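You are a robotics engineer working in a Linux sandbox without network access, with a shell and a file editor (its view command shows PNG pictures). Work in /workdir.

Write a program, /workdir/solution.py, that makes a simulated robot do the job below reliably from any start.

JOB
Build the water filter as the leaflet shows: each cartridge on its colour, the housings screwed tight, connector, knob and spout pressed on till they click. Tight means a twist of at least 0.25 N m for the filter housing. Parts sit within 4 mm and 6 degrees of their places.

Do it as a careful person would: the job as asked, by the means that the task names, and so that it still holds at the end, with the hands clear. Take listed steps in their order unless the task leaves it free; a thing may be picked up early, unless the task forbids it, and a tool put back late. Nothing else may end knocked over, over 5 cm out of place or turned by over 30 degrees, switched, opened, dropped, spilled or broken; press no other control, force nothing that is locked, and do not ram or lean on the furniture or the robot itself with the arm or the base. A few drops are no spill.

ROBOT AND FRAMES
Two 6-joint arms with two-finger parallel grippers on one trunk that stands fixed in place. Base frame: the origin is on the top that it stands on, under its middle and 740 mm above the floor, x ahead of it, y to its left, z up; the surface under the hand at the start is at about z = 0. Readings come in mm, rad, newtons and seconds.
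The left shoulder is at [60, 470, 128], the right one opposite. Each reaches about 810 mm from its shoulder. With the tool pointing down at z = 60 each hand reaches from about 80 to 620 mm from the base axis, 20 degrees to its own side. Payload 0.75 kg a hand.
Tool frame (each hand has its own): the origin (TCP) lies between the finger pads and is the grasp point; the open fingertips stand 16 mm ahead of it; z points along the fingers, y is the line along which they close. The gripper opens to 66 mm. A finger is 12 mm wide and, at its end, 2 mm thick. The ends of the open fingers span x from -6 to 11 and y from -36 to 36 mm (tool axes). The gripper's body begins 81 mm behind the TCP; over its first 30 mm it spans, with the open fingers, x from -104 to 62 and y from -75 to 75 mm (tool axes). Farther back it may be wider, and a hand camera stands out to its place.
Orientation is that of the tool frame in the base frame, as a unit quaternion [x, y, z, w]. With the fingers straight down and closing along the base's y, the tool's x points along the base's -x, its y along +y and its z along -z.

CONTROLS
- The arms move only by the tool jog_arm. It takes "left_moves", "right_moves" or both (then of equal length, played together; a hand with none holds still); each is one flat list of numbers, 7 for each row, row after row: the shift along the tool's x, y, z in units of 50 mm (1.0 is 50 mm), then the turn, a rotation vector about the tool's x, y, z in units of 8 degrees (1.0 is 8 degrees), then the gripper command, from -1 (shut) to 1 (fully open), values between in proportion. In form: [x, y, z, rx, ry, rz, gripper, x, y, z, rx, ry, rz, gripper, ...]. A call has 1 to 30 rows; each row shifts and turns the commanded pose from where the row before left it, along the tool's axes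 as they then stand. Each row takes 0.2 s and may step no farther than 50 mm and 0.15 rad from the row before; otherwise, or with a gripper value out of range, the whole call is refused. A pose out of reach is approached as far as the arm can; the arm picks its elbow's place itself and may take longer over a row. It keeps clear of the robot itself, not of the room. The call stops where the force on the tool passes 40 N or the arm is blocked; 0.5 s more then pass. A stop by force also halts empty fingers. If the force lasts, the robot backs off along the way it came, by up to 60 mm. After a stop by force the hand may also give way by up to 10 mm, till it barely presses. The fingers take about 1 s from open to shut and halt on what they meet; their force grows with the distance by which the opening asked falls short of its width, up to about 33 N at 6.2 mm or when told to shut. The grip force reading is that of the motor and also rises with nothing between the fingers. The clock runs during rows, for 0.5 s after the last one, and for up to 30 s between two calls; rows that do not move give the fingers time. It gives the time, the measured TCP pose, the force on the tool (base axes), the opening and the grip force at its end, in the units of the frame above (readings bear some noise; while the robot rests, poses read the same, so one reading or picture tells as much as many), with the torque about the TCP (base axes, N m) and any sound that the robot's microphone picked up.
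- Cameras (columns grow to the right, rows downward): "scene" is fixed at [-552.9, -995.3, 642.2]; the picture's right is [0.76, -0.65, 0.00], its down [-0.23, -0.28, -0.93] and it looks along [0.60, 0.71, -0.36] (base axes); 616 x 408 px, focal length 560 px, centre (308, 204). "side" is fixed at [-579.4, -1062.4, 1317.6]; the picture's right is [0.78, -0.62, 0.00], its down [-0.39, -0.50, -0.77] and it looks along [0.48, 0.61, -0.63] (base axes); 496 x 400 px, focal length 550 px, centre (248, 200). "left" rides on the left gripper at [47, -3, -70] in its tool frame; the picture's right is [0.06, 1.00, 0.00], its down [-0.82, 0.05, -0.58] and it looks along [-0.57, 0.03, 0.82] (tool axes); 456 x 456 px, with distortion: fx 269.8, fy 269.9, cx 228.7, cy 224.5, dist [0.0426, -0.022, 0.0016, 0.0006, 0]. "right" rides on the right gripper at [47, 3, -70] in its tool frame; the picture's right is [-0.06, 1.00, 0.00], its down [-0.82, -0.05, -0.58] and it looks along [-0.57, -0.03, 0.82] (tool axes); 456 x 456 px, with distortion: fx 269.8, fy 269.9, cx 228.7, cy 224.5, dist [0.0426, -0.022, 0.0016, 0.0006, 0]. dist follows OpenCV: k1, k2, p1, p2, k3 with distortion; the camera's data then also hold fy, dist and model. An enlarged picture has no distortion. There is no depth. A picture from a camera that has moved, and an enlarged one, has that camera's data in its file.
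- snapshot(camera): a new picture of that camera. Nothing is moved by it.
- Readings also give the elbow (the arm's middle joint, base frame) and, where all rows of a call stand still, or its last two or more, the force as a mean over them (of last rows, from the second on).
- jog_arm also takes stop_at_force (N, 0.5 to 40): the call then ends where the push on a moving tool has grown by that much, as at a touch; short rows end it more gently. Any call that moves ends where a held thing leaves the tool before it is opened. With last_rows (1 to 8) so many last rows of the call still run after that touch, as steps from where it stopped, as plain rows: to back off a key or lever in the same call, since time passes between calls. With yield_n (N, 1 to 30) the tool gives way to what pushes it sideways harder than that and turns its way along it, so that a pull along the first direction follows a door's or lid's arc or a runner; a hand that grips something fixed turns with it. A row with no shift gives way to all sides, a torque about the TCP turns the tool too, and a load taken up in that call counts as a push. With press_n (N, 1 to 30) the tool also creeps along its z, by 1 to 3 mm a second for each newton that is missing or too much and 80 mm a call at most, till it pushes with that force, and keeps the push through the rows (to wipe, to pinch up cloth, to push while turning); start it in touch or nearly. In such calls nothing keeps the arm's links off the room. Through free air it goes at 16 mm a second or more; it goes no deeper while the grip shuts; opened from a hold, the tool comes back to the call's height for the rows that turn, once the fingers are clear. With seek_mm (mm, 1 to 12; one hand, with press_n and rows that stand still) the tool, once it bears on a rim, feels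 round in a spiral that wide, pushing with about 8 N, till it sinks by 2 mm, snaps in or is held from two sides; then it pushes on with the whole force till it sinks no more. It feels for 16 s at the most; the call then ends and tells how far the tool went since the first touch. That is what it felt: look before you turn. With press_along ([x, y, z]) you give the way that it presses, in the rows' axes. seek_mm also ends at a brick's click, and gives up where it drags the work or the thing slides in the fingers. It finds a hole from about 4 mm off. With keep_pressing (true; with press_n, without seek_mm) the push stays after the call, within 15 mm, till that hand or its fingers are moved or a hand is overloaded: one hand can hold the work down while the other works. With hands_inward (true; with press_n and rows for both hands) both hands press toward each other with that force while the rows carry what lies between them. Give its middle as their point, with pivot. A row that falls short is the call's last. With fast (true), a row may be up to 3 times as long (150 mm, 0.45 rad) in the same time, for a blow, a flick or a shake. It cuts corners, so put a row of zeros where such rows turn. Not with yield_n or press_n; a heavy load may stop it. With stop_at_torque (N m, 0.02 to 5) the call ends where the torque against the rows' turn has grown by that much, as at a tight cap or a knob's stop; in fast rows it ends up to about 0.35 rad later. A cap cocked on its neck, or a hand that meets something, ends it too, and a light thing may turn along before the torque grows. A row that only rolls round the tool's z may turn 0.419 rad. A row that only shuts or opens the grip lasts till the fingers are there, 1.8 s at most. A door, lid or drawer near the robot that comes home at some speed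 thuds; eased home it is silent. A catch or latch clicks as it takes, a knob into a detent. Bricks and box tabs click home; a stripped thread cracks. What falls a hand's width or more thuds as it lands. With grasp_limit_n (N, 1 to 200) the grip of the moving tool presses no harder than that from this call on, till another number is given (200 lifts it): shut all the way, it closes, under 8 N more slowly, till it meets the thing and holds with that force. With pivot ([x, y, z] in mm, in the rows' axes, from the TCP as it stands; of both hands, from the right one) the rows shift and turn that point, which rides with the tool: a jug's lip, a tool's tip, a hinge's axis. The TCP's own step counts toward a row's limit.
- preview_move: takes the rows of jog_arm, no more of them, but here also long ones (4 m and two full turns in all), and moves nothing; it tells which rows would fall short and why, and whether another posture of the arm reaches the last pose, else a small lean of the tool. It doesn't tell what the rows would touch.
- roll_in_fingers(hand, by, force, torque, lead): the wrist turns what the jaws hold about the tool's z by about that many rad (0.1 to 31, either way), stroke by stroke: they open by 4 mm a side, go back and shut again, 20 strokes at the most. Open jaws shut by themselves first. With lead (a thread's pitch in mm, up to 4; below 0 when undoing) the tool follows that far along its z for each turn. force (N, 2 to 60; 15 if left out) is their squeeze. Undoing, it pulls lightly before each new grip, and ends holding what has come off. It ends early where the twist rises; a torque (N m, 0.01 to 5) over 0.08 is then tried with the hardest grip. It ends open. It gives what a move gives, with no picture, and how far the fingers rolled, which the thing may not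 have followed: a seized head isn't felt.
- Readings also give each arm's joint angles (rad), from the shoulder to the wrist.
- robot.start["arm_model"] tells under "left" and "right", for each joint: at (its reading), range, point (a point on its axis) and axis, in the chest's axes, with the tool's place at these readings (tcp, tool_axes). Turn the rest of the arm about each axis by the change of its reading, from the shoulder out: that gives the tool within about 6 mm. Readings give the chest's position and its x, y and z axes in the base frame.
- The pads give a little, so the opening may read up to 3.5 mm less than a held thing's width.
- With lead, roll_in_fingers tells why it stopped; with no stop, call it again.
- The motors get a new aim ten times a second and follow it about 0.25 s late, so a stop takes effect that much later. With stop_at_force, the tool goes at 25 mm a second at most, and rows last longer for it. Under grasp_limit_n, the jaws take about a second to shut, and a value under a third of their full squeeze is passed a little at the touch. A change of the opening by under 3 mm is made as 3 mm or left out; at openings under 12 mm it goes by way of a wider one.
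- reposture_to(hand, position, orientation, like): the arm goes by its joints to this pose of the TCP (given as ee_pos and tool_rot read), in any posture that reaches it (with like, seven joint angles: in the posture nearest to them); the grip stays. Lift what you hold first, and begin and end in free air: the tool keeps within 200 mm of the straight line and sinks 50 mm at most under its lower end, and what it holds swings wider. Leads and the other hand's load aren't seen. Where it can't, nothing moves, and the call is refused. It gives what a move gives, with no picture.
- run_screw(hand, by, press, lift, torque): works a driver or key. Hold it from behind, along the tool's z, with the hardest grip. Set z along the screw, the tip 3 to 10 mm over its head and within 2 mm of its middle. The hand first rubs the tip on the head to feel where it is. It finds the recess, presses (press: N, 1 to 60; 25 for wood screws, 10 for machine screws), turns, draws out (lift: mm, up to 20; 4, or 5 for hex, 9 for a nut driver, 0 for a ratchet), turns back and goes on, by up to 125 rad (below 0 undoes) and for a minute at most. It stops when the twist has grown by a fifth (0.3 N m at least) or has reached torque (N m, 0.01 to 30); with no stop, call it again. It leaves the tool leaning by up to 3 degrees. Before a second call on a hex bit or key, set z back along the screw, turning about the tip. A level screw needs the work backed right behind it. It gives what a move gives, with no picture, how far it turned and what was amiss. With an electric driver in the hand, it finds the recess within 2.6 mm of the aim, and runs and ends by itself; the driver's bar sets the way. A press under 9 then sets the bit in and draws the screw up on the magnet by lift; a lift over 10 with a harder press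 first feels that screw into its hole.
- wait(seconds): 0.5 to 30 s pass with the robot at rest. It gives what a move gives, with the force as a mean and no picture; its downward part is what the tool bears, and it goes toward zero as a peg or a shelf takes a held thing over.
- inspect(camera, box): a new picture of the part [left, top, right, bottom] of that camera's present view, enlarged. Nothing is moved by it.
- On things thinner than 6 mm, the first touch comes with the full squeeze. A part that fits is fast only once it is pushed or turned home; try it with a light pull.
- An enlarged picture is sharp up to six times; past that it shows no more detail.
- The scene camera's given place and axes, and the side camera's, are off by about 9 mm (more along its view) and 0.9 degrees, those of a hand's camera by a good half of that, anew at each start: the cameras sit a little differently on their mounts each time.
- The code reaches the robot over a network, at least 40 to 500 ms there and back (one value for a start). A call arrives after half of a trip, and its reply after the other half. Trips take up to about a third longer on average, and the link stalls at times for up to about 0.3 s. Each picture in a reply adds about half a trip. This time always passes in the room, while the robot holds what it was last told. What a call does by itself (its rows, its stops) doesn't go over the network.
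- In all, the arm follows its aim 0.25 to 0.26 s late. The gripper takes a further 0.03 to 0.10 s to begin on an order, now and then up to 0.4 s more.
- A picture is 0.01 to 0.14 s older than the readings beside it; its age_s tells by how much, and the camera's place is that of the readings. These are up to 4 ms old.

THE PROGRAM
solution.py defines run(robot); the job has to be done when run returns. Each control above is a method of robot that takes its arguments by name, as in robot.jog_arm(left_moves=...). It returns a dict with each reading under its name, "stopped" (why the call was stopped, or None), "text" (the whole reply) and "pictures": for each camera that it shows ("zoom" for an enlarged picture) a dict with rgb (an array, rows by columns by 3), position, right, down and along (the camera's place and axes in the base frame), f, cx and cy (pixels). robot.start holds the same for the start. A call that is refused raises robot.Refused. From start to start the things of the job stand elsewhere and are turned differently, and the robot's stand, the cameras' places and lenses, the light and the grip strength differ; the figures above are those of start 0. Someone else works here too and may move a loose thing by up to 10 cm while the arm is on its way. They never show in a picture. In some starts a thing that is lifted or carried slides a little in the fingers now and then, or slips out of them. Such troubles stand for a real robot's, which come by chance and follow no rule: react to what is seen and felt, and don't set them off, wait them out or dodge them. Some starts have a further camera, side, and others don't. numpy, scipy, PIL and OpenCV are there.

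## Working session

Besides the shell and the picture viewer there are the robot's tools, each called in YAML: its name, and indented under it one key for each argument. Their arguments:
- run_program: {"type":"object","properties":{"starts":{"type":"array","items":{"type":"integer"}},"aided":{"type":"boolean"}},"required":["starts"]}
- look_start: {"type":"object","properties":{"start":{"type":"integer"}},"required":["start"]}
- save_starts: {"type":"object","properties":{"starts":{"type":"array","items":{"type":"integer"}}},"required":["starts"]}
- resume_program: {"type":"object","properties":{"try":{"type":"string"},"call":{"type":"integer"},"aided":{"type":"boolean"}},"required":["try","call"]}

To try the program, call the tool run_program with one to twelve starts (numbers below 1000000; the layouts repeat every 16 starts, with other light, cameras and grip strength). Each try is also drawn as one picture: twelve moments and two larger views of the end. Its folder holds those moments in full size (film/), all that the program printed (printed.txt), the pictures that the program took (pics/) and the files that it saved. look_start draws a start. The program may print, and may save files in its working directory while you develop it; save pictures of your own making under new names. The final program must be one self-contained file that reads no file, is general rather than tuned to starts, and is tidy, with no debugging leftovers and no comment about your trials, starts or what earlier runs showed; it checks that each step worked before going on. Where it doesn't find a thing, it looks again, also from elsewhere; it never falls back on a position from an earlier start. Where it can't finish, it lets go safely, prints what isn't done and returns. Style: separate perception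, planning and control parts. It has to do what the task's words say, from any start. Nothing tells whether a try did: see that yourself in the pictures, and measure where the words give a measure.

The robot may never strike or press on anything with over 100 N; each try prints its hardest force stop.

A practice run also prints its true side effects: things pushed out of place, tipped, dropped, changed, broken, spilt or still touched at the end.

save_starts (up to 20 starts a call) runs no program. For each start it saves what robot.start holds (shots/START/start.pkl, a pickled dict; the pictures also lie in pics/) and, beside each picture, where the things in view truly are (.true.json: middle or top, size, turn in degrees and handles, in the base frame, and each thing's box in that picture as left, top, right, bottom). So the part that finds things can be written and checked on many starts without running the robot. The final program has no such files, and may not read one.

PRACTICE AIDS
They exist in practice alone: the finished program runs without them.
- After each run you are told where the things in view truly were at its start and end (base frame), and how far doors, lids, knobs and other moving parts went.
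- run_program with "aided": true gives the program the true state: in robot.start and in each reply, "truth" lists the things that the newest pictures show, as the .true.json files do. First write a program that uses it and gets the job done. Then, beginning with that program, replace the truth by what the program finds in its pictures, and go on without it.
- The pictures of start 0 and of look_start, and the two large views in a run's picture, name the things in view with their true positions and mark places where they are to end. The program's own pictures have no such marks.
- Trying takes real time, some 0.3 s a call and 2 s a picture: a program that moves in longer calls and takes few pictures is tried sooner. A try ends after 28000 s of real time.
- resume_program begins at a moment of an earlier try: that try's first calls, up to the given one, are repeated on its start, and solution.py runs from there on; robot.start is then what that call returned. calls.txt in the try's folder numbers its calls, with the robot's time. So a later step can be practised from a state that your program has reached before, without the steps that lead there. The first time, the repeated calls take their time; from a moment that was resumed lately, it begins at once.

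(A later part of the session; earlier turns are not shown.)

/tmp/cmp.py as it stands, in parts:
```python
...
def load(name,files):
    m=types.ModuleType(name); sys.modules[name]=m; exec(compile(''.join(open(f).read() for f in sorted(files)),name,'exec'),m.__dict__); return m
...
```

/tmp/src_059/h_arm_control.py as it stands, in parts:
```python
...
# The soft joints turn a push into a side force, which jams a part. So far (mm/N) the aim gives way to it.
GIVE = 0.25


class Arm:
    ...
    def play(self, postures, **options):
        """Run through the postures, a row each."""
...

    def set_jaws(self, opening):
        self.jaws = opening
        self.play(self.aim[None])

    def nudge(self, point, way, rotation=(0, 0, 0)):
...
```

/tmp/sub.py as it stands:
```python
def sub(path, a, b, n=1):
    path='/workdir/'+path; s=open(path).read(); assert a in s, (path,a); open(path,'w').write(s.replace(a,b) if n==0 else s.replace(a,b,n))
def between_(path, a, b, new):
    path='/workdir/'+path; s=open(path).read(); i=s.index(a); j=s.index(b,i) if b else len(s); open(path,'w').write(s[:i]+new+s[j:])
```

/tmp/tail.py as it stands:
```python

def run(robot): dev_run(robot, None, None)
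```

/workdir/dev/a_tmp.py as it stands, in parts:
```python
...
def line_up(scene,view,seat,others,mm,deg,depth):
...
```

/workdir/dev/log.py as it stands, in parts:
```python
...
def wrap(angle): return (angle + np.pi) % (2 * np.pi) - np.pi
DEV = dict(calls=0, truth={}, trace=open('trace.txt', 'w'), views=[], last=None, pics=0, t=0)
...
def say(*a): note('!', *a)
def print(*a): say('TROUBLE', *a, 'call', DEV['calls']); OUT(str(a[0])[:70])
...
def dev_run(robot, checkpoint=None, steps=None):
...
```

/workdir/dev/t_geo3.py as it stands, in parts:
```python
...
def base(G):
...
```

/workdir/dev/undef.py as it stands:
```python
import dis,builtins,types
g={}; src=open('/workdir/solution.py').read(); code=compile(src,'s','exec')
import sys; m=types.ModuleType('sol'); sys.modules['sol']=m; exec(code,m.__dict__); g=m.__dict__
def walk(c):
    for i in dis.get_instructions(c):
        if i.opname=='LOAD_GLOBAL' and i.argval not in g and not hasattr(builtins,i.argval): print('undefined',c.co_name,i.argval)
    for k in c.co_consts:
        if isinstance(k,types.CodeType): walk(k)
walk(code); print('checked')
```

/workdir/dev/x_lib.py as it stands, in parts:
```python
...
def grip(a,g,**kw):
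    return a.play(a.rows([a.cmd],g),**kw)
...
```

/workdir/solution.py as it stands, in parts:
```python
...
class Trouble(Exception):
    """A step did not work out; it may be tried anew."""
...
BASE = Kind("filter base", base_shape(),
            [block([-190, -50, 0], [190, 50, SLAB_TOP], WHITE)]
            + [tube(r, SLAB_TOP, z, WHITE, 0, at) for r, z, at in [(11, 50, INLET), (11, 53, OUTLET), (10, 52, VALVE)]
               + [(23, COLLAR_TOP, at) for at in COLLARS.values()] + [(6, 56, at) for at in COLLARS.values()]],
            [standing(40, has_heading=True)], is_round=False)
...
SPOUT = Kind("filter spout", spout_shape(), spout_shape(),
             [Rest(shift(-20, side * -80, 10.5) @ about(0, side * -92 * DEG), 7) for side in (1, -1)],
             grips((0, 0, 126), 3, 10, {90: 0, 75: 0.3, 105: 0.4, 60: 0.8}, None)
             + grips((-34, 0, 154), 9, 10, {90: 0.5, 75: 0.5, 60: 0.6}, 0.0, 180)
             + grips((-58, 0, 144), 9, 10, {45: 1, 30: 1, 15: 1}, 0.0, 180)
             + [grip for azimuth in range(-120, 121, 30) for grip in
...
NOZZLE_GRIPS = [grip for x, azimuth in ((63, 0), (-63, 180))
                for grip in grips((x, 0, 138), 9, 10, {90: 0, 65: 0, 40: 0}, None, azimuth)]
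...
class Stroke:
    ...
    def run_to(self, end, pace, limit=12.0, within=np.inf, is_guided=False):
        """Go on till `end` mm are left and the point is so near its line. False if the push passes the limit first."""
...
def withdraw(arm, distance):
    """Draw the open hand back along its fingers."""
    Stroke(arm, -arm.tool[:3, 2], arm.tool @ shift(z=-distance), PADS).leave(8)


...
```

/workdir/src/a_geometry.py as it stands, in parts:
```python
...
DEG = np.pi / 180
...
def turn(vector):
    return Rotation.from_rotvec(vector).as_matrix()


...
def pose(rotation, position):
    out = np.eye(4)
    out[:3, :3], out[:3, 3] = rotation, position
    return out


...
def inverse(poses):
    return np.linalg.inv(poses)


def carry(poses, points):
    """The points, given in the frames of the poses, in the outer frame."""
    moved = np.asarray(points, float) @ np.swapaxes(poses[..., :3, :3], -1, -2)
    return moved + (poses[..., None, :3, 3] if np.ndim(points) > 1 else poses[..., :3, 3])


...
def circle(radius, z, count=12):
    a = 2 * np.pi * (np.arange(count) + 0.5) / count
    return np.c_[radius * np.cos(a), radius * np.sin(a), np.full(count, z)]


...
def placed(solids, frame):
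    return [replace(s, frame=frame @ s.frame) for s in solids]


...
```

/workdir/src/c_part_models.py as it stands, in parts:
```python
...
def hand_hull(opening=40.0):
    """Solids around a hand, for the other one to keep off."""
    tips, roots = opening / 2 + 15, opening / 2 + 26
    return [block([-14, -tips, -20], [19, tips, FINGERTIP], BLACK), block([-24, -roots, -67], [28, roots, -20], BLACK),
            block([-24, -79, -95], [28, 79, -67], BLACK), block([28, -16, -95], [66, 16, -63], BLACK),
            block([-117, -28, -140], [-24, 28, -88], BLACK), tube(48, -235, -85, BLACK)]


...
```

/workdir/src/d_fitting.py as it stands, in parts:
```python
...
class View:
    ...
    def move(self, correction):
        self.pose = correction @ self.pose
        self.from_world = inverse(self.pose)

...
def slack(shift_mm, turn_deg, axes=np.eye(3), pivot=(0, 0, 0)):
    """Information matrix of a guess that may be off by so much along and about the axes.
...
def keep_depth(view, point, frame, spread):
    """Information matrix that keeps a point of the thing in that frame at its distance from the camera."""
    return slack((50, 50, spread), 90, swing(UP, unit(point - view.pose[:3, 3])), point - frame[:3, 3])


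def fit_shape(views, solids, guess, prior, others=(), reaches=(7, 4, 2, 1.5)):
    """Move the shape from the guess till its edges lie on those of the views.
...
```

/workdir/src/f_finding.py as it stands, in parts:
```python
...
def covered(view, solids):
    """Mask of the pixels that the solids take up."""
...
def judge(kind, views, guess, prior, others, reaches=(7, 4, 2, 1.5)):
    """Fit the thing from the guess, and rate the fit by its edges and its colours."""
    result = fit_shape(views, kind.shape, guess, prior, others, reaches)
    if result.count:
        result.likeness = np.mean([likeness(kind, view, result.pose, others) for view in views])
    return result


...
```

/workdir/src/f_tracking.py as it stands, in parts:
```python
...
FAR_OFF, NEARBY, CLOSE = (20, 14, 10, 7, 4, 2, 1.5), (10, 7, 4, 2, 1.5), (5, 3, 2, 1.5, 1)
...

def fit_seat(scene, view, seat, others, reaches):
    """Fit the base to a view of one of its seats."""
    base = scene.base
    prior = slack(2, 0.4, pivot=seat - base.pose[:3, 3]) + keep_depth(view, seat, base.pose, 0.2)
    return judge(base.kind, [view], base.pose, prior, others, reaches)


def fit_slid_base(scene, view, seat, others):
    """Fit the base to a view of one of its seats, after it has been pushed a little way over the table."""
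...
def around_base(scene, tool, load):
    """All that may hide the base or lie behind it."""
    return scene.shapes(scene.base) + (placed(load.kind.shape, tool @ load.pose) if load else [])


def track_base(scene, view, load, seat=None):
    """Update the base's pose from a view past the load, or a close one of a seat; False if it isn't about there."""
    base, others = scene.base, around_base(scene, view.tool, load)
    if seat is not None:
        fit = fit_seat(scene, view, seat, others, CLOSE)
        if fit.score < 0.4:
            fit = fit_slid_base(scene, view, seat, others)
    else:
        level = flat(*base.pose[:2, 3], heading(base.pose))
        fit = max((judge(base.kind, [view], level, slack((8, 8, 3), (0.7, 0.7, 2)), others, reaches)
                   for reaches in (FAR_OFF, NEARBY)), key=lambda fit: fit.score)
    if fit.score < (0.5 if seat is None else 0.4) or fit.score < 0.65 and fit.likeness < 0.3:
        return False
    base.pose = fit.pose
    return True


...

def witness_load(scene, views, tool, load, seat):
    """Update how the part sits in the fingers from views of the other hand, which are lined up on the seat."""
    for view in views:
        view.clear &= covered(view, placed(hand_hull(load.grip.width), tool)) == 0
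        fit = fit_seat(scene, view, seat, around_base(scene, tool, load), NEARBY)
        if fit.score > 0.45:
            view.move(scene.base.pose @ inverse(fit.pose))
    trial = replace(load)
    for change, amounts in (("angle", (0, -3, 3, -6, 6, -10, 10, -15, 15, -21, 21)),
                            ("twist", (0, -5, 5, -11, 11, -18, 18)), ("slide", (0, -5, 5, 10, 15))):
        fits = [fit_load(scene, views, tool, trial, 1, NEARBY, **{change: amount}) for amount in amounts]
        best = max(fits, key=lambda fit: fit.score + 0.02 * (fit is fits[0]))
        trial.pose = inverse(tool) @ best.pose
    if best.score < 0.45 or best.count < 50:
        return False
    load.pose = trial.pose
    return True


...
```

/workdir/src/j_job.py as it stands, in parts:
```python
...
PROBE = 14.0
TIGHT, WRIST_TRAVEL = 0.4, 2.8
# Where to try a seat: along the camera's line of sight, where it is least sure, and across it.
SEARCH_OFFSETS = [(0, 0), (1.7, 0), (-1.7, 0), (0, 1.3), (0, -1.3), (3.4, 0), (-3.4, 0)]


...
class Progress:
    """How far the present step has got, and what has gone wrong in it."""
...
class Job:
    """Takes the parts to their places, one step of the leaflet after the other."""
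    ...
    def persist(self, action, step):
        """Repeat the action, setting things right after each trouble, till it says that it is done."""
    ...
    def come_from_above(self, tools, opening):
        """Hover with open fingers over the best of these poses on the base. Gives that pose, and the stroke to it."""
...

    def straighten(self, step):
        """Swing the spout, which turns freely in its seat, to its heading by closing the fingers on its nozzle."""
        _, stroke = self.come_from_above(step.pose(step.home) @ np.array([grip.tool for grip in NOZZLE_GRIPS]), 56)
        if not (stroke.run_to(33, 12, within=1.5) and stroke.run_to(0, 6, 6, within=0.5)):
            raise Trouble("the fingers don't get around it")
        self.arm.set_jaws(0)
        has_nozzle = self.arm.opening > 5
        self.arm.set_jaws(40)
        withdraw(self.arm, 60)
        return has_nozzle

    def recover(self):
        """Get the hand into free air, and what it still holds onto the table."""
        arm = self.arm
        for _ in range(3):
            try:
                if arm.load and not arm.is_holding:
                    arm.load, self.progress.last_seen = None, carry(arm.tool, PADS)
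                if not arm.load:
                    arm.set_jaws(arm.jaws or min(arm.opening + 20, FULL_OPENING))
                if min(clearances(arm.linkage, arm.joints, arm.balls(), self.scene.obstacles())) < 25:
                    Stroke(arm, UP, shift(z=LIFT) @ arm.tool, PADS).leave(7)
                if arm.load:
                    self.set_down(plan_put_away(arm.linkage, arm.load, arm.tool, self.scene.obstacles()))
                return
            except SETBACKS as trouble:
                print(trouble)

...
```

```bash
cd /workdir; sed -n '/STEP 9/,/STEP 10/p' runs/064_start140/trace.txt | cut -c1-230 | sed -n '151,$p' | grep -a -v "track_base" | awk '/adv/{ if ($0 ~ /left(1[0-9]|[0-9])\./) print; next} {print}' | cut -c1-200 | sed 's/^ *//' | head -170
```

```text
999 adv0.0 left15.1 off0.6 tw0.4 push-2(-1) lag-4.4 lat3 w17.4
1000 adv2.0 left13.1 off0.5 tw0.7 push-0(1) lag-4.4 lat1 w17.4
1001 adv1.5 left13.0 off2.6 tw0.2 push-0(1) lag-3.0 lat3 w17.4
1002 adv1.5 left12.7 off2.7 tw0.4 push7(8) lag-1.8 lat6 w17.4
1003 adv2.5 left12.7 off2.7 tw0.4 push8(9) lag-1.5 lat3 w17.4
1004 adv2.5 left12.6 off2.6 tw0.4 push10(11) lag-0.4 lat3 w17.4
1005 adv2.5 left12.6 off2.6 tw0.4 push14(14) lag0.7 lat1 w17.4
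1006 adv2.5 left12.6 off2.6 tw0.5 push15(16) lag2.5 lat1 w17.4
!   enter False left 12.6 push 15 call 1006
1008 adv7.0 left17.1 off0.9 tw0.8 push-12(2) lag9.1 lat2 w17.4
1009 adv8.9 left11.7 off1.0 tw0.8 push-11(3) lag12.6 lat1 w17.4
view #106 vs reading [0.13, 0.08, 0.13]
track_load #106 True 0.73/0.00/98 0.64/0.00/96 0.65/0.00/97 0.64/0.00/96 0.46/0.00/81 0.38/0.00/122 0.44/0.00/98 d[ 0. -0.  0.] r[-0.   0.1  0. ] at [-25.  138.7  80.7] TRUE [-26. 139.  83.] y-145 
> enter 1018
1019 adv2.5 left18.9 off4.4 tw0.6 push0(1) lag-3.6 lat1 w17.4
1020 adv1.5 left15.8 off1.9 tw0.7 push-1(0) lag-5.2 lat1 w17.4
1021 adv0.0 left16.1 off1.2 tw0.1 push-1(-0) lag-5.0 lat1 w17.4
1022 adv0.0 left16.1 off1.7 tw0.1 push-0(1) lag-4.9 lat5 w17.4
1023 adv0.0 left15.9 off1.6 tw0.1 push-1(0) lag-5.1 lat7 w17.4
1024 adv0.0 left15.3 off0.7 tw0.1 push-0(1) lag-5.8 lat8 w17.4
1025 adv0.0 left15.2 off0.6 tw0.1 push0(1) lag-5.8 lat8 w17.4
1026 adv2.0 left13.7 off0.2 tw0.1 push0(0) lag-5.3 lat8 w17.4
1027 adv1.5 left12.7 off0.6 tw0.1 push-0(0) lag-4.8 lat9 w17.4
1028 adv1.5 left12.6 off0.7 tw0.1 push6(6) lag-3.4 lat5 w17.4
1029 adv2.5 left12.5 off0.7 tw0.1 push3(3) lag-3.1 lat1 w17.4
1030 adv2.5 left12.5 off0.6 tw0.2 push9(9) lag-1.4 lat1 w17.4
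1031 adv2.5 left12.5 off0.6 tw0.3 push13(14) lag0.4 lat1 w17.4
1032 adv2.5 left11.9 off1.1 tw0.6 push16(16) lag1.5 lat1 w17.4
!   enter False left 11.9 push 16 call 1032
1034 adv7.0 left18.0 off4.2 tw0.5 push-10(4) lag9.8 lat1 w17.4
1035 adv8.7 left10.3 off0.9 tw0.6 push-10(4) lag10.8 lat0 w17.4
1036 adv10.3 left1.3 off1.1 tw0.3 push1(5) lag12.1 lat0 w17.4
view #107 vs reading [0.56, 0.32, 0.09]
track_load #107 True 0.73/0.00/99 0.62/0.00/97 0.67/0.00/102 0.63/0.00/99 0.45/0.00/88 0.43/0.00/126 0.37/0.00/93 d[-0.  0. -0.] r[ 0.  -0.2  0. ] at [-28.5 136.6  83.1] TRUE [-30. 137.  85.] y-145
> enter 1042
1046 adv1.6 left19.3 off1.1 tw0.5 push1(3) lag-0.8 lat3 w17.4
1047 adv1.5 left15.7 off1.4 tw0.3 push-2(0) lag-2.9 lat6 w17.4
1048 adv0.0 left14.6 off1.6 tw0.4 push-2(-1) lag-4.0 lat7 w17.4
1049 adv0.0 left13.8 off1.0 tw0.5 push-2(-2) lag-4.8 lat2 w17.4
1050 adv0.0 left13.8 off0.9 tw0.5 push-1(-1) lag-4.8 lat2 w17.4
1051 adv0.0 left14.3 off0.3 tw0.5 push-2(-2) lag-4.3 lat3 w17.4
1052 adv1.8 left13.2 off0.4 tw0.6 push-0(0) lag-3.6 lat1 w17.4
1053 adv1.5 left13.0 off2.6 tw0.3 push8(8) lag-2.3 lat3 w17.4
1054 adv2.5 left13.0 off2.6 tw0.3 push9(10) lag-1.1 lat2 w17.4
1055 adv2.5 left13.0 off2.7 tw0.2 push12(12) lag0.3 lat1 w17.4
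1056 adv2.5 left12.9 off2.8 tw0.3 push16(17) lag2.0 lat1 w17.4
!   enter False left 12.9 push 16 call 1056
1058 adv7.0 left18.3 off0.6 tw0.7 push-10(4) lag11.1 lat2 w17.4
1059 adv7.6 left11.8 off1.2 tw0.7 push-10(4) lag12.2 lat1 w17.4
view #108 vs reading [0.48, 0.29, 0.09]
track_load #108 True 0.72/0.00/98 0.63/0.00/97 0.68/0.00/97 0.64/0.00/97 0.47/0.00/83 0.38/0.00/126 0.37/0.00/91 d[-0.1 -0.  -0. ] r[ 0.1 -0.1 -0. ] at [-27.3 138.3  82.7] TRUE [-28. 139.  85.] y-1
> enter 1068
1070 adv1.7 left17.7 off2.0 tw0.3 push-1(-1) lag-4.4 lat7 w17.4
1071 adv0.0 left17.2 off1.2 tw0.3 push-1(-0) lag-4.9 lat6 w17.4
1072 adv0.0 left17.7 off0.4 tw0.3 push-1(-0) lag-4.4 lat7 w17.4
1073 adv2.0 left16.9 off0.7 tw0.3 push-0(1) lag-3.1 lat4 w17.4
1074 adv2.0 left16.1 off1.7 tw0.3 push1(2) lag-2.0 lat2 w17.4
1075 adv2.0 left15.2 off2.7 tw0.6 push1(2) lag-0.9 lat1 w17.4
1076 adv2.0 left14.0 off1.7 tw0.4 push7(8) lag-0.1 lat1 w17.4
1077 adv2.5 left14.0 off1.7 tw0.4 push12(12) lag1.6 lat0 w17.4
1078 adv2.5 left14.0 off1.8 tw0.6 push15(16) lag3.4 lat2 w17.4
!   enter False left 14.0 push 15 call 1078
1080 adv7.0 left17.9 off0.2 tw0.4 push-10(4) lag11.3 lat2 w17.4
1081 adv7.1 left11.5 off1.4 tw0.5 push-9(5) lag11.9 lat1 w17.4
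1082 adv11.5 left0.6 off0.2 tw0.5 push-1(3) lag12.6 lat0 w17.4
view #109 vs reading [0.49, 0.55, -0.01]
track_load #109 True 0.70/0.00/98 0.61/0.00/97 0.64/0.00/98 0.64/0.00/97 0.45/0.00/86 0.37/0.00/126 0.39/0.00/98 d[0. 0. 0.] r[-0.   0.1  0. ] at [-26.5 136.7  83.2] TRUE [-27. 137.  85.] y-145 t0 
> enter 1089
1092 adv1.9 left18.2 off0.8 tw0.3 push1(2) lag-2.2 lat0 w17.4
1093 adv1.5 left17.1 off0.2 tw0.2 push1(3) lag-1.8 lat1 w17.4
1094 adv2.0 left16.1 off0.5 tw0.1 push1(3) lag-0.9 lat0 w17.4
1095 adv2.0 left13.8 off0.9 tw0.2 push4(6) lag-1.1 lat1 w17.4
1096 adv2.5 left13.8 off0.9 tw0.2 push12(14) lag0.6 lat3 w17.4
1097 adv2.5 left13.8 off1.0 tw0.2 push13(15) lag2.0 lat1 w17.4
1098 adv2.5 left13.9 off1.2 tw0.5 push13(15) lag3.7 lat2 w17.4
1099 adv2.5 left13.5 off1.9 tw0.8 push16(18) lag4.8 lat2 w17.4
!   enter False left 13.5 push 16 call 1099
1101 adv7.0 left18.0 off3.8 tw0.6 push-12(2) lag8.2 lat2 w17.4
1102 adv7.4 left11.5 off1.1 tw0.7 push-11(3) lag9.1 lat1 w17.4
1103 adv11.5 left2.7 off0.6 tw0.5 push1(4) lag11.8 lat1 w17.4
view #110 vs reading [0.71, 0.32, 0.01]
track_load #110 True 0.68/0.00/91 0.69/0.00/91 0.66/0.00/92 0.70/0.00/91 0.40/0.00/86 0.44/0.00/123 0.47/0.00/95 d[-1.2 -0.  -0.5] r[ 0. -3.  0.] at [-23.9 138.3  83.7] TRUE [-25. 139.  86.] y-145 
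> enter 1109
1113 adv2.5 left19.5 off0.5 tw0.6 push0(2) lag-1.4 lat2 w17.4
1114 adv1.5 left16.8 off1.3 tw0.3 push-0(0) lag-2.7 lat3 w17.4
1115 adv0.0 left15.7 off1.7 tw0.4 push-1(-1) lag-3.8 lat4 w17.4
1116 adv0.0 left14.8 off1.7 tw0.5 push-1(-1) lag-4.7 lat4 w17.4
1117 adv0.0 left14.9 off0.3 tw0.3 push1(0) lag-4.6 lat2 w17.4
1118 adv2.0 left14.4 off0.7 tw0.2 push2(2) lag-3.1 lat1 w17.4
1119 adv1.9 left14.3 off1.6 tw0.2 push4(4) lag-1.3 lat1 w17.4
1120 adv2.5 left14.2 off2.3 tw0.3 push9(9) lag0.3 lat1 w17.4
1121 adv2.5 left14.2 off3.4 tw0.5 push14(14) lag2.1 lat1 w17.4
!   enter False left 14.2 push 14 call 1121
1123 adv7.0 left17.6 off0.3 tw0.5 push-10(4) lag11.5 lat1 w17.4
1124 adv7.2 left10.8 off0.4 tw0.5 push-10(4) lag11.9 lat2 w17.4
1125 adv10.8 left0.2 off0.5 tw0.5 push0(4) lag12.1 lat0 w17.4
1126 adv7.0 left0.8 off0.9 tw0.3 push-11(3) lag12.7 lat1 w17.4
! TROUBLE hose connector: it doesn't go into its place call 1126
> recover 1126
1129 adv23.4 left2.2 off0.8 tw0.1 push0(4) lag13.3 lat0 w17.4
> set_down 1129
> hover 1129
view #111 vs reading [-0.16, -0.21, 0.17]
track_load #111 True 0.67/0.00/53 0.70/0.00/53 0.63/0.00/52 0.68/0.00/51 0.61/0.00/46 0.68/0.00/51 0.37/0.00/60 d[-0.2  0.  -0.1] r[-0.1 -0.3 -0. ] at [333.6 117.2  65.7] TRUE [331. 115.  69.] y146
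1134 adv8.4 left14.3 off0.8 tw0.3 push0(3) lag-2.3 lat0 w17.4
1135 adv4.0 left10.2 off0.2 tw0.3 push0(3) lag-2.4 lat0 w17.4
1136 adv1.8 left7.6 off0.4 tw0.2 push-1(2) lag-3.2 lat0 w17.4
1137 adv2.5 left5.2 off0.8 tw0.2 push0(3) lag-3.1 lat1 w17.4
1138 adv2.5 left2.3 off0.4 tw0.2 push-0(2) lag-3.5 lat0 w17.4
1139 adv2.5 left0.0 off0.3 tw0.3 push-1(2) lag-3.3 lat1 w17.4
> let_go 1141
1148 adv35.7 left14.7 off1.8 tw0.3 push-1(2) lag20.1 lat1 w37.6
1149 adv14.7 left0.3 off1.2 tw0.4 push0(4) lag20.5 lat1 w37.6
!  plan hose connector at [335. 115.] L slope 75 cost 1.6   
> pick 1149
> approach 1149
view #112 vs reading [0.11, -0.04, -0.26]
track #112 True 0.86/0.79/79 0.47/0.72/89 0.28/0.21/101 0.14/0.28/102 0.16/0.45/109 0.17/0.20/106 0.33/0.14/94 d[-0.2 -0.6 -1.1] r[0. 0. 0.] at [334.8 114.4  22.6] TRUE [332. 112.  25.] y146 t0 z[0
view #113 vs reading [-0.38, -0.21, 0.11]
track #113 True 0.78/0.81/137 0.41/0.70/156 d[ 0.3 -0.2 -0.1] r[-0.2 -0.   0. ] at [335.1 114.2  22.5] TRUE [332. 112.  25.] y146 t0 z[0.0, 50.0]
1161 adv7.0 left17.1 off0.8 tw0.5 push0(2) lag-2.9 lat2 w37.6
1162 adv7.0 left9.8 off1.1 tw0.5 push-1(2) lag-3.1 lat1 w37.6
1163 adv5.4 left4.6 off0.1 tw0.1 push-0(2) lag-2.9 lat1 w37.6
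1164 adv2.5 left2.1 off0.6 tw0.1 push0(2) lag-2.9 lat0 w37.6
1165 adv1.5 left0.8 off0.8 tw0.2 push1(4) lag-2.7 lat1 w37.6
!   picked w17.4 grip 33.1
> insert 1172
> hover 1172
view #114 vs reading [0.06, 0.71, -0.04]
track_load #114 True 0.80/0.00/68 d[-0.1 -0.2 -0. ] r[-0.2  0.1  0. ] at [-26.1 136.6 141.9] TRUE [-27. 137. 144.] y-114 t1 z[118.0, 169.0]
view #115 vs reading [0.33, 0.76, 0.12]
track_load #115 True 0.80/0.00/115 d[0.  0.1 0. ] r[-0.2  0.   0.1] at [-27.5 137.5  82.6] TRUE [-29. 138.  85.] y-114 t1 z[60.0, 110.0]
> enter 1182
1184 adv2.2 left19.2 off0.4 tw0.4 push1(3) lag-1.5 lat1 w17.4
1185 adv1.5 left17.7 off0.9 tw0.4 push-0(2) lag-1.5 lat1 w17.4
1186 adv1.5 left15.9 off0.5 tw0.4 push0(2) lag-1.8 lat0 w17.4
1187 adv2.0 left14.5 off0.6 tw0.4 push0(3) lag-1.2 lat0 w17.4
1188 adv1.9 left12.1 off0.4 tw0.4 push-1(2) lag-1.6 lat1 w17.4
1189 adv1.5 left11.3 off0.8 tw0.4 push2(4) lag-0.9 lat0 w17.4
1190 adv2.5 left10.0 off0.8 tw0.4 push4(7) lag0.3 lat1 w17.4
1191 adv2.4 left9.1 off0.6 tw0.3 push6(8) lag1.1 lat2 w17.4
1192 adv1.9 left6.6 off0.7 tw0.4 push4(6) lag-0.1 lat0 w17.4
1193 adv1.5 left6.1 off0.7 tw0.3 push5(7) lag0.4 lat1 w17.4
1194 adv2.0 left5.9 off0.7 tw0.3 push7(10) lag1.6 lat1 w17.4
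1195 adv2.0 left5.0 off0.8 tw0.5 push10(12) lag2.2 lat0 w17.4
1196 adv2.0 left4.2 off0.6 tw0.5 push14(16) lag2.8 lat1 w17.4
1197 adv2.0 left4.1 off0.6 tw0.5 push14(16) lag4.1 lat1 w17.4
1198 adv2.0 left3.7 off0.7 tw0.6 push17(20) lag5.1 lat1 w17.4
!   HEARD snap call 1199
1199 adv2.0 left0.4 off0.7 tw0.7 push10(12) lag3.2 lat1 w17.4
!   enter True left 0.1 push 0 call 1200
> let_go 1200
1206 adv34.7 left0.5 off1.2 tw0.1 push-0(3) lag14.3 lat1 w37.6
! STEP 10 call 1206 t 1647 real 3201
```

```bash
cd /workdir/dev; python3 replay.py 064_start140 104 105 106 107 108 109
```

```text
[('track_base', True), ('track_load', True)]
[('track_base', True), ('track_load', True)]
[('track_base', True), ('track_load', True)]
[('track_base', True), ('track_load', True)]
[('track_base', True), ('track_load', True)]
[('track_base', True), ('track_load', True)]
```

View /tmp/m.png

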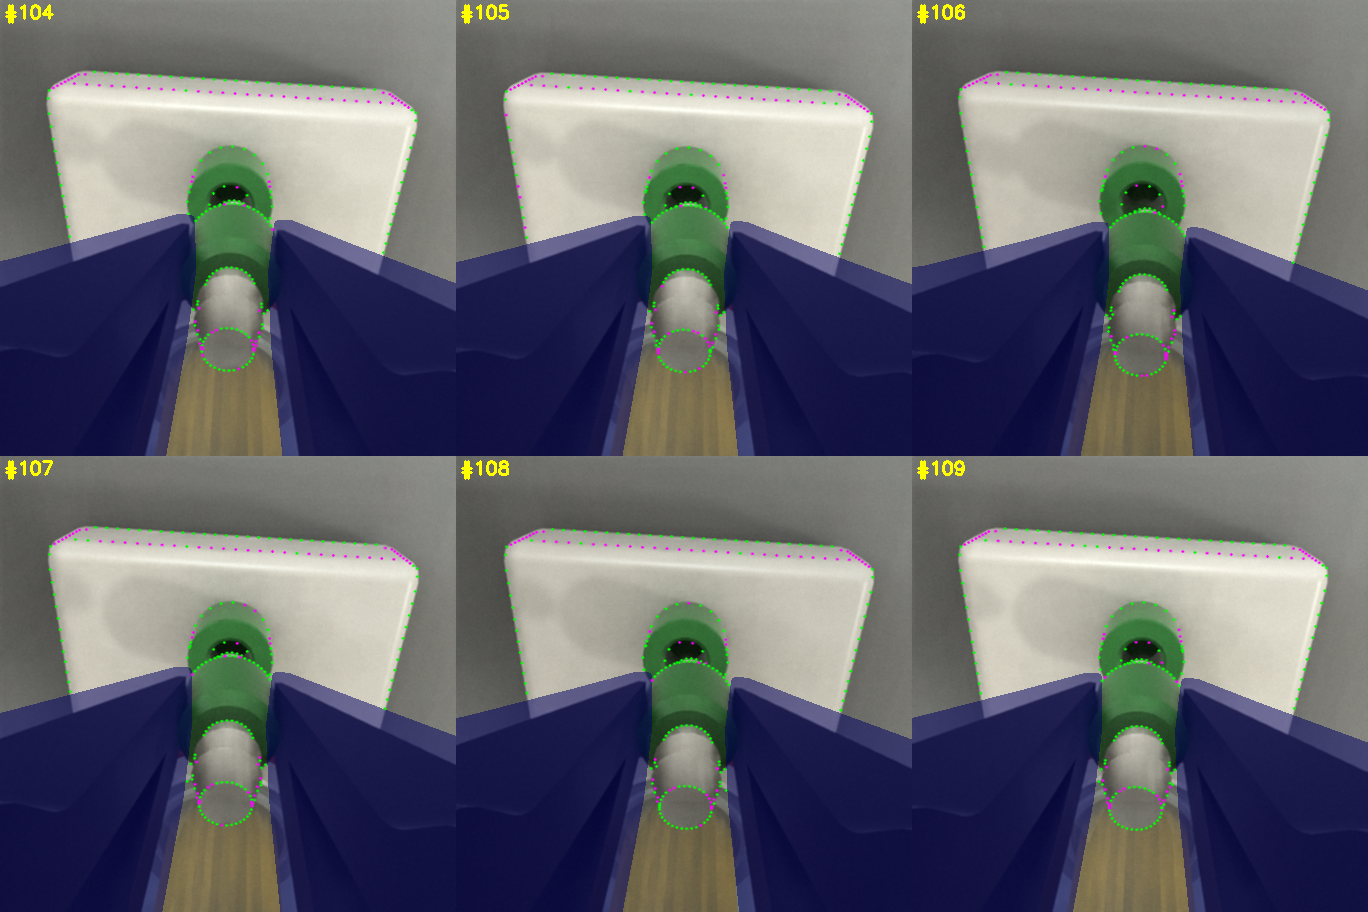

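```bash
cd /workdir; cat dev/multi.py; cat /tmp/sub.py; cp -r src /tmp/src_063; python3 - <<'E'
exec(open('/tmp/sub.py').read())
sub('src/f_tracking.py','''def witness_load(scene, views, tool, load, seat):
    """Update how the part sits in the fingers from views of the other hand, which are lined up on the seat."""
    for view in views:
        view.clear &= covered(view, placed(hand_hull(load.grip.width), tool)) == 0
        fit = fit_seat(scene, view, seat, around_base(scene, tool, load), NEARBY)
        if fit.score > 0.45:
            view.move(scene.base.pose @ inverse(fit.pose))
    trial = replace(load)
''','''def line_up(base, view, seat, others):
    """Move a view, whose camera may point some degrees off, to show the seat where it is; False if it can't be."""

    def fit_from(way):
        swung = view.pose @ pose(turn(way), 0) @ view.from_world
        start, point = swung @ base.pose, carry(swung, seat)
        prior = slack(3, 1.5, pivot=point - start[:3, 3]) + keep_depth(view, point, start, 2)
        return fit_shape([view], base.kind.shape, start, prior, others, NEARBY)

    best = fit_from(np.zeros(3))
    for ways in (circle(1.7 * DEG, 0, 6), circle(3.3 * DEG, 0, 12)):
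        if best.score < 0.7:
            best = max(best, *map(fit_from, ways), key=lambda fit: fit.score)
    view.move(base.pose @ inverse(best.pose))
    return best.score > 0.45


def witness_load(scene, views, tool, load, seat):
    """Update how the part sits in the fingers from views of the other hand, which are lined up on the seat."""
    for view in views:
        view.clear &= covered(view, placed(hand_hull(load.grip.width), tool)) == 0
    views = [view for view in views if line_up(scene.base, view, seat, around_base(scene, tool, load))]
    trial = replace(load)
''')
sub('src/f_tracking.py','''def fit_seat(scene, view, seat, others, reaches):''','''def fit_seat(scene, view, seat, others):''')
sub('src/f_tracking.py','''    return judge(base.kind, [view], base.pose, prior, others, reaches)


def fit_slid''','''    return judge(base.kind, [view], base.pose, prior, others, CLOSE)


def fit_slid''')
sub('src/f_tracking.py','fit_seat(scene, view, seat, others, CLOSE)','fit_seat(scene, view, seat, others)')
sub('src/h_arm_control.py','''    def set_jaws(self, opening):
        self.jaws = opening
        self.play(self.aim[None])
''','''    def set_jaws(self, opening, **options):
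        self.jaws = opening
        self.play(self.aim[None], **options)

    def pinch(self, squeeze):
        """Close the fingers with no more than that force, and open them again. Gives the width that they met."""
        opening = self.jaws
        try:
            self.set_jaws(0, grasp_limit_n=squeeze)
            return self.opening
        finally:
            self.set_jaws(opening, grasp_limit_n=NO_GRASP_LIMIT)
''')
sub('src/h_arm_control.py','''GIVE = 0.25
''','''GIVE = 0.25
NO_GRASP_LIMIT = 200
''')
E
grep -n "fit_seat" src/*; grep -n "def pose" -A8 src/a_geometry.py
```

```text
"""multi.py RUN:STEP:CALL ... : practice build that resumes right after a part was let go"""
import sys,base64,subprocess
cases=[]
for a in sys.argv[1:]:
    run,step,call=a.split(':'); t=[float(l.split()[1]) for l in open(f'/workdir/runs/{run}/calls.txt') if l.split()[0]==call][0]
    cases.append((t,int(step),base64.b64encode(open(f'/workdir/runs/{run}/ck{int(step):02d}.pkl','rb').read()).decode()))
open('/tmp/tail.py','w').write('''
CASES=%r
def do(self, step):
    S=self.scene
    for t in S.of_kind(RING): S.things.remove(t)
    self.arm=self.cell.arms[0]; self.cell.parked={self.cell.arms[1]}
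    self.arm.aim, self.arm.aim_is_known, self.arm.jaws = self.arm.joints, False, 23.3
    self.progress = Progress(is_placed=True); self.persist(self.fit, step)
Job.do=do
def run(robot):
    t,step,ck=min(CASES,key=lambda c:abs(c[0]-robot.start['t'])); dev_run(robot, ck, [step])
''' % cases)
subprocess.run('cd /workdir; dev/build.sh dev/log.py /tmp/tail.py; python3 -m py_compile solution.py; rm -rf __pycache__',shell=True); print([c[:2] for c in cases])
def sub(path, a, b, n=1):
    path='/workdir/'+path; s=open(path).read(); assert a in s, (path,a); open(path,'w').write(s.replace(a,b) if n==0 else s.replace(a,b,n))
def between_(path, a, b, new):
    path='/workdir/'+path; s=open(path).read(); i=s.index(a); j=s.index(b,i) if b else len(s); open(path,'w').write(s[:i]+new+s[j:])
src/f_tracking.py:70:def fit_seat(scene, view, seat, others):
src/f_tracking.py:94:        fit = fit_seat(scene, view, seat, others)
56:def pose(rotation, position):
57-    out = np.eye(4)
58-    out[:3, :3], out[:3, 3] = rotation, position
59-    return out
60-
61-
62-def shift(x=0.0, y=0.0, z=0.0):
63-    return pose(np.eye(3), (x, y, z))
64-
```

```bash
cd /workdir; python3 - <<'E'
exec(open('/tmp/sub.py').read())
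between_('src/j_job.py','    def straighten(self, step):','    def recover(self):','''    def straighten(self, step):
        """Swing the spout, which turns freely in its seat, to its heading by a light pinch on its nozzle."""
        _, stroke = self.come_from_above(step.pose(step.home) @ np.array([grip.tool for grip in NOZZLE_GRIPS]), 56)
        self.arm.has_clicked = True
        if not (stroke.run_to(33, 12, within=1.5) and stroke.run_to(0, 6, 6, within=0.8)):
            raise Trouble("the fingers don't get around it")
        has_nozzle = self.arm.pinch(LIGHT_GRIP) > 5
        withdraw(self.arm, 60)
        if not self.arm.has_clicked:
            self.persist(self.fit, step)
            return False
        return has_nozzle

''')
sub('src/j_job.py','''TIGHT, WRIST_TRAVEL = 0.4, 2.8
''','''TIGHT, WRIST_TRAVEL = 0.4, 2.8
# A harder grip (N) on the nozzle would lever the spout out of its catch.
LIGHT_GRIP = 4.0
''')
E
cat > dev/multi2.py <<'E'
"""multi2.py RUN:STEP:CALL ... : step 12 = only straighten, in variants; step 11 = the whole spout step"""
import sys,base64,subprocess
cases=[]
for a in sys.argv[1:]:
    run,step,call=a.split(':'); t=[float(l.split()[1]) for l in open(f'/workdir/runs/{run}/calls.txt') if l.split()[0]==call][0]
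    cases.append((t,int(step),base64.b64encode(open(f'/workdir/runs/{run}/ck{int(step):02d}.pkl','rb').read()).decode()))
open('/tmp/tail.py','w').write('''
CASES=%r
def true_yaw(job):
    job.arm.robot.snapshot(camera='scene'); T=DEV['truth']; b=[x for x in T if x['name']==BASE.name][0]; s=[x for x in T if x['name']==SPOUT.name][0]
    return 'yaw %%.0f tilt %%s z %%s' %% (wrap((s['yaw']-b['yaw'])*DEG)/DEG, s['tilt'], s['centre'][2])
def do(self, step):
    global LIGHT_GRIP
    self.cell.parked=set()
    for a in self.cell.arms: a.aim, a.aim_is_known, a.jaws = a.joints, False, a.opening
    self.progress = Progress(is_placed=True); say('before', true_yaw(self))
    for grip, yaw in VARIANTS:
        LIGHT_GRIP=grip; self.persist(self.straighten, replace(step, yaw=step.yaw+yaw*DEG)); say('grip',grip,'aim',yaw, true_yaw(self))
VARIANTS=[(4,0),(4,13),(4,0),(2,-13),(2,0),(8,0),(200,0)]
def run(robot):
    t,step,ck=min(CASES,key=lambda c:abs(c[0]-robot.start['t']))
    if step==12: Job.do=do
    dev_run(robot, ck, [11])
''' % cases)
subprocess.run('cd /workdir; dev/build.sh dev/log.py /tmp/tail.py; python3 -m py_compile solution.py; rm -rf __pycache__',shell=True); print([c[:2] for c in cases])
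E
grep -a "STEP 11" runs/064_start130/trace.txt; python3 dev/multi2.py 064_start117:12:1137 064_start126:12:1160 064_start127:12:1075 064_start130:11:904; python3 dev/undef.py
```

```text
! STEP 11 call 904 t 1454 real 2795
[(1699.5, 12), (1401.7, 12), (1679.2, 12), (1453.9, 11)]
checked
```

resume_program:
  try: "064_start117"
  call: 1137
  aided: true

```text
start 117: the program ran to its end; ended at 1784 s after 80 calls; force stops 0; side effects: none; picture: runs/065_start117/film.png
truly, at the start (base frame, mm): filter base middle [238.0, 85.0, 29.0], turned 48.0 degrees; sealing ring middle [262.0, 341.0, 17.0], turned -98.0 degrees; sediment cartridge middle [210.0, 469.0, 48.0], turned 15.0 degrees; sealing ring middle [351.0, 328.0, 17.0], turned -98.0 degrees; carbon cartridge middle [460.0, 81.0, 48.0], turned 82.0 degrees; sealing ring middle [440.0, 315.0, 17.0], turned -98.0 degrees; mineral cartridge middle [148.0, 316.0, 48.0], turned 38.0 degrees; filter housing middle [247.0, -386.0, 28.0], turned -150.0 degrees; filter housing middle [384.0, -185.0, 28.0], turned 20.0 degrees; filter housing middle [189.0, -168.0, 28.0], turned -96.0 degrees; hose connector middle [460.0, -311.0, 10.0], turned -59.0 degrees; flow knob middle [468.0, -381.0, 11.0], turned -42.0 degrees; filter spout middle [322.0, -324.0, 85.0], turned -30.0 degrees; spout holder middle [295.0, -292.0, 13.0], turned -89.0 degrees; filter leaflet middle [611.0, 47.0, 133.0], turned -91.0 degrees; ribbed board middle [351.0, 328.0, 7.0], turned -98.0 degrees
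truly, at the end (base frame, mm): filter base middle [238.0, 85.0, 29.0], turned 48.0 degrees; sealing ring middle [226.0, 71.0, 37.0], turned 116.0 degrees; sediment cartridge middle [168.0, 8.0, 82.0], turned -72.0 degrees; sealing ring middle [283.0, 134.0, 37.0], turned 115.0 degrees; carbon cartridge middle [226.0, 71.0, 82.0], turned 25.0 degrees; sealing ring middle [169.0, 8.0, 37.0], turned -19.0 degrees; mineral cartridge middle [282.0, 133.0, 82.0], turned 85.0 degrees; filter housing middle [168.0, 7.0, 90.0], turned -30.0 degrees; filter housing middle [282.0, 133.0, 90.0], turned -78.0 degrees; filter housing middle [225.0, 70.0, 90.0], turned -47.0 degrees; hose connector middle [126.0, -39.0, 61.0], turned -53.0 degrees; flow knob middle [347.0, 169.0, 51.0], turned -68.0 degrees; filter spout middle [357.0, 195.0, 116.0], turned 47.0 degrees; blue cross handle middle [265.0, -605.0, 14.0], turned -30.0 degrees; red cross handle middle [265.0, -505.0, 14.0], turned -70.0 degrees; valve shroud middle [370.0, -595.0, 14.0], turned -90.0 degrees
filter spout: Step(kind=Kind(name='filter spout', shape=[Solid(frame=a
filter spout: Step(kind=Kind(name='filter spout', shape=[Solid(frame=a
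filter spout: Step(kind=Kind(name='filter spout', shape=[Solid(frame=a
filter spout: Step(kind=Kind(name='filter spout', shape=[Solid(frame=a
filter spout: Step(kind=Kind(name='filter spout', shape=[Solid(frame=a
filter spout: Step(kind=Kind(name='filter spout', shape=[Solid(frame=a
filter spout: Step(kind=Kind(name='filter spout', shape=[Solid(frame=a
filter spout: Step(kind=Kind(name='filter spout', shape=[Solid(frame=a
filter spout: Step(kind=Kind(name='filter spout', shape=[Solid(frame=a
filter spout: Step(kind=Kind(name='filter spout', shape=[Solid(frame=a
filter spout: the filter spout didn't get into its place
filter spout: Step(kind=Kind(name='filter spout', shape=[Solid(frame=a
filter spout: Step(kind=Kind(name='filter spout', shape=[Solid(frame=a
filter spout: Step(kind=Kind(name='filter spout', shape=[Solid(frame=a
filter spout: Step(kind=Kind(name='filter spout', shape=[Solid(frame=a
filter spout: Step(kind=Kind(name='filter spout', shape=[Solid(frame=a
filter spout: Step(kind=Kind(name='filter spout', shape=[Solid(frame=a
filter spout: Step(kind=Kind(name='filter spout', shape=[Solid(frame=a
filter spout: Step(kind=Kind(name='filter spout', shape=[Solid(frame=a
filter spout: Step(kind=Kind(name='filter spout', shape=[Solid(frame=a
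GIVEN UP the filter spout didn't get into its place call 1242
```

resume_program:
  try: "064_start126"
  call: 1160
  aided: true

```text
start 126: the program ran to its end; ended at 1491 s after 104 calls; force stops 0; side effects: none; picture: runs/066_start126/film.png
truly, at the start (base frame, mm): filter base middle [153.0, -58.0, 29.0], turned 96.0 degrees; sealing ring middle [166.0, 224.0, 17.0], turned -72.0 degrees; sediment cartridge middle [363.0, 104.0, 48.0], turned -2.0 degrees; sealing ring middle [252.0, 252.0, 17.0], turned -72.0 degrees; carbon cartridge middle [474.0, 366.0, 48.0], turned -19.0 degrees; sealing ring middle [337.0, 280.0, 17.0], turned -72.0 degrees; mineral cartridge middle [312.0, 415.0, 48.0], turned 107.0 degrees; filter housing middle [311.0, -256.0, 28.0], turned -76.0 degrees; filter housing middle [430.0, -130.0, 28.0], turned -7.0 degrees; filter housing middle [335.0, -38.0, 28.0], turned 144.0 degrees; hose connector middle [401.0, -398.0, 10.0], turned -110.0 degrees; flow knob middle [387.0, -212.0, 11.0], turned 87.0 degrees; filter spout middle [478.0, -469.0, 85.0], turned -11.0 degrees; ribbed board middle [252.0, 252.0, 7.0], turned -72.0 degrees; filter leaflet middle [609.0, -39.0, 133.0], turned -88.0 degrees; spout holder middle [443.0, -448.0, 13.0], turned -71.0 degrees
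truly, at the end (base frame, mm): filter base middle [152.0, -60.0, 29.0], turned 96.0 degrees; sealing ring middle [146.0, 6.0, 37.0], turned -61.0 degrees; sediment cartridge middle [162.0, -164.0, 82.0], turned -9.0 degrees; sealing ring middle [162.0, -165.0, 37.0], turned -97.0 degrees; carbon cartridge middle [154.0, -79.0, 82.0], turned -162.0 degrees; sealing ring middle [154.0, -80.0, 37.0], turned -21.0 degrees; mineral cartridge middle [145.0, 5.0, 82.0], turned 10.0 degrees; filter housing middle [162.0, -164.0, 90.0], turned -31.0 degrees; filter housing middle [145.0, 5.0, 90.0], turned -166.0 degrees; filter housing middle [154.0, -80.0, 90.0], turned 14.0 degrees; hose connector middle [168.0, -226.0, 61.0], turned -35.0 degrees; flow knob middle [162.0, 77.0, 51.0], turned -72.0 degrees; filter spout middle [148.0, 110.0, 116.0], turned 108.0 degrees; red cross handle middle [265.0, -605.0, 14.0], turned -70.0 degrees; blue cross handle middle [265.0, -705.0, 14.0], turned -30.0 degrees; blue spoon jar middle [250.0, 805.0, 35.0], turned -90.0 degrees
filter spout: Step(kind=Kind(name='filter spout', shape=[Solid(frame=a
filter spout: Step(kind=Kind(name='filter spout', shape=[Solid(frame=a
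filter spout: Step(kind=Kind(name='filter spout', shape=[Solid(frame=a
filter spout: Step(kind=Kind(name='filter spout', shape=[Solid(frame=a
filter spout: Step(kind=Kind(name='filter spout', shape=[Solid(frame=a
filter spout: Step(kind=Kind(name='filter spout', shape=[Solid(frame=a
filter spout: Step(kind=Kind(name='filter spout', shape=[Solid(frame=a
filter spout: Step(kind=Kind(name='filter spout', shape=[Solid(frame=a
filter spout: Step(kind=Kind(name='filter spout', shape=[Solid(frame=a
filter spout: Step(kind=Kind(name='filter spout', shape=[Solid(frame=a
filter spout: the filter spout didn't get into its place
filter spout: Step(kind=Kind(name='filter spout', shape=[Solid(frame=a
filter spout: Step(kind=Kind(name='filter spout', shape=[Solid(frame=a
filter spout: Step(kind=Kind(name='filter spout', shape=[Solid(frame=a
filter spout: Step(kind=Kind(name='filter spout', shape=[Solid(frame=a
filter spout: Step(kind=Kind(name='filter spout', shape=[Solid(frame=a
filter spout: Step(kind=Kind(name='filter spout', shape=[Solid(frame=a
filter spout: Step(kind=Kind(name='filter spout', shape=[Solid(frame=a
filter spout: Step(kind=Kind(name='filter spout', shape=[Solid(frame=a
filter spout: Step(kind=Kind(name='filter spout', shape=[Solid(frame=a
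GIVEN UP the filter spout didn't get into its place call 1283
```

resume_program:
  try: "064_start130"
  call: 904
  aided: true

```text
start 130: the program ran to its end; ended at 1647 s after 116 calls; force stops 0; side effects: none; picture: runs/067_start130/film.png
truly, at the start (base frame, mm): filter base middle [305.0, 135.0, 29.0], turned -91.0 degrees; sealing ring middle [254.0, 406.0, 17.0], turned -91.0 degrees; sediment cartridge middle [433.0, 301.0, 48.0], turned 149.0 degrees; sealing ring middle [344.0, 404.0, 17.0], turned -91.0 degrees; carbon cartridge middle [136.0, 337.0, 48.0], turned -63.0 degrees; sealing ring middle [434.0, 403.0, 17.0], turned -91.0 degrees; mineral cartridge middle [295.0, 511.0, 48.0], turned 149.0 degrees; filter housing middle [90.0, -292.0, 28.0], turned -5.0 degrees; filter housing middle [252.0, -118.0, 28.0], turned 179.0 degrees; filter housing middle [441.0, 132.0, 28.0], turned 58.0 degrees; hose connector middle [456.0, -20.0, 10.0], turned 131.0 degrees; flow knob middle [114.0, -72.0, 11.0], turned -108.0 degrees; filter spout middle [356.0, -307.0, 85.0], turned -37.0 degrees; ribbed board middle [344.0, 404.0, 7.0], turned -91.0 degrees; spout holder middle [333.0, -273.0, 13.0], turned -97.0 degrees; filter leaflet middle [613.0, 165.0, 133.0], turned -89.0 degrees
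truly, at the end (base frame, mm): filter base middle [303.0, 134.0, 29.0], turned -92.0 degrees; sealing ring middle [306.0, 238.0, 37.0], turned 26.0 degrees; sediment cartridge middle [306.0, 239.0, 82.0], turned 12.0 degrees; sealing ring middle [301.0, 69.0, 37.0], turned -109.0 degrees; carbon cartridge middle [303.0, 153.0, 82.0], turned -5.0 degrees; sealing ring middle [303.0, 153.0, 37.0], turned -48.0 degrees; mineral cartridge middle [301.0, 69.0, 82.0], turned 11.0 degrees; filter housing middle [301.0, 69.0, 90.0], turned 151.0 degrees; filter housing middle [306.0, 239.0, 90.0], turned 31.0 degrees; filter housing middle [304.0, 154.0, 90.0], turned 172.0 degrees; hose connector middle [307.0, 301.0, 61.0], turned 149.0 degrees; flow knob middle [275.0, -1.0, 51.0], turned -81.0 degrees; filter spout middle [287.0, -28.0, 116.0], turned -91.0 degrees; blue cross handle middle [265.0, -505.0, 14.0], turned -30.0 degrees; valve shroud middle [370.0, -495.0, 14.0], turned -90.0 degrees; red cross handle middle [265.0, -405.0, 14.0], turned -70.0 degrees
DONE calls 1018 real 1865
```

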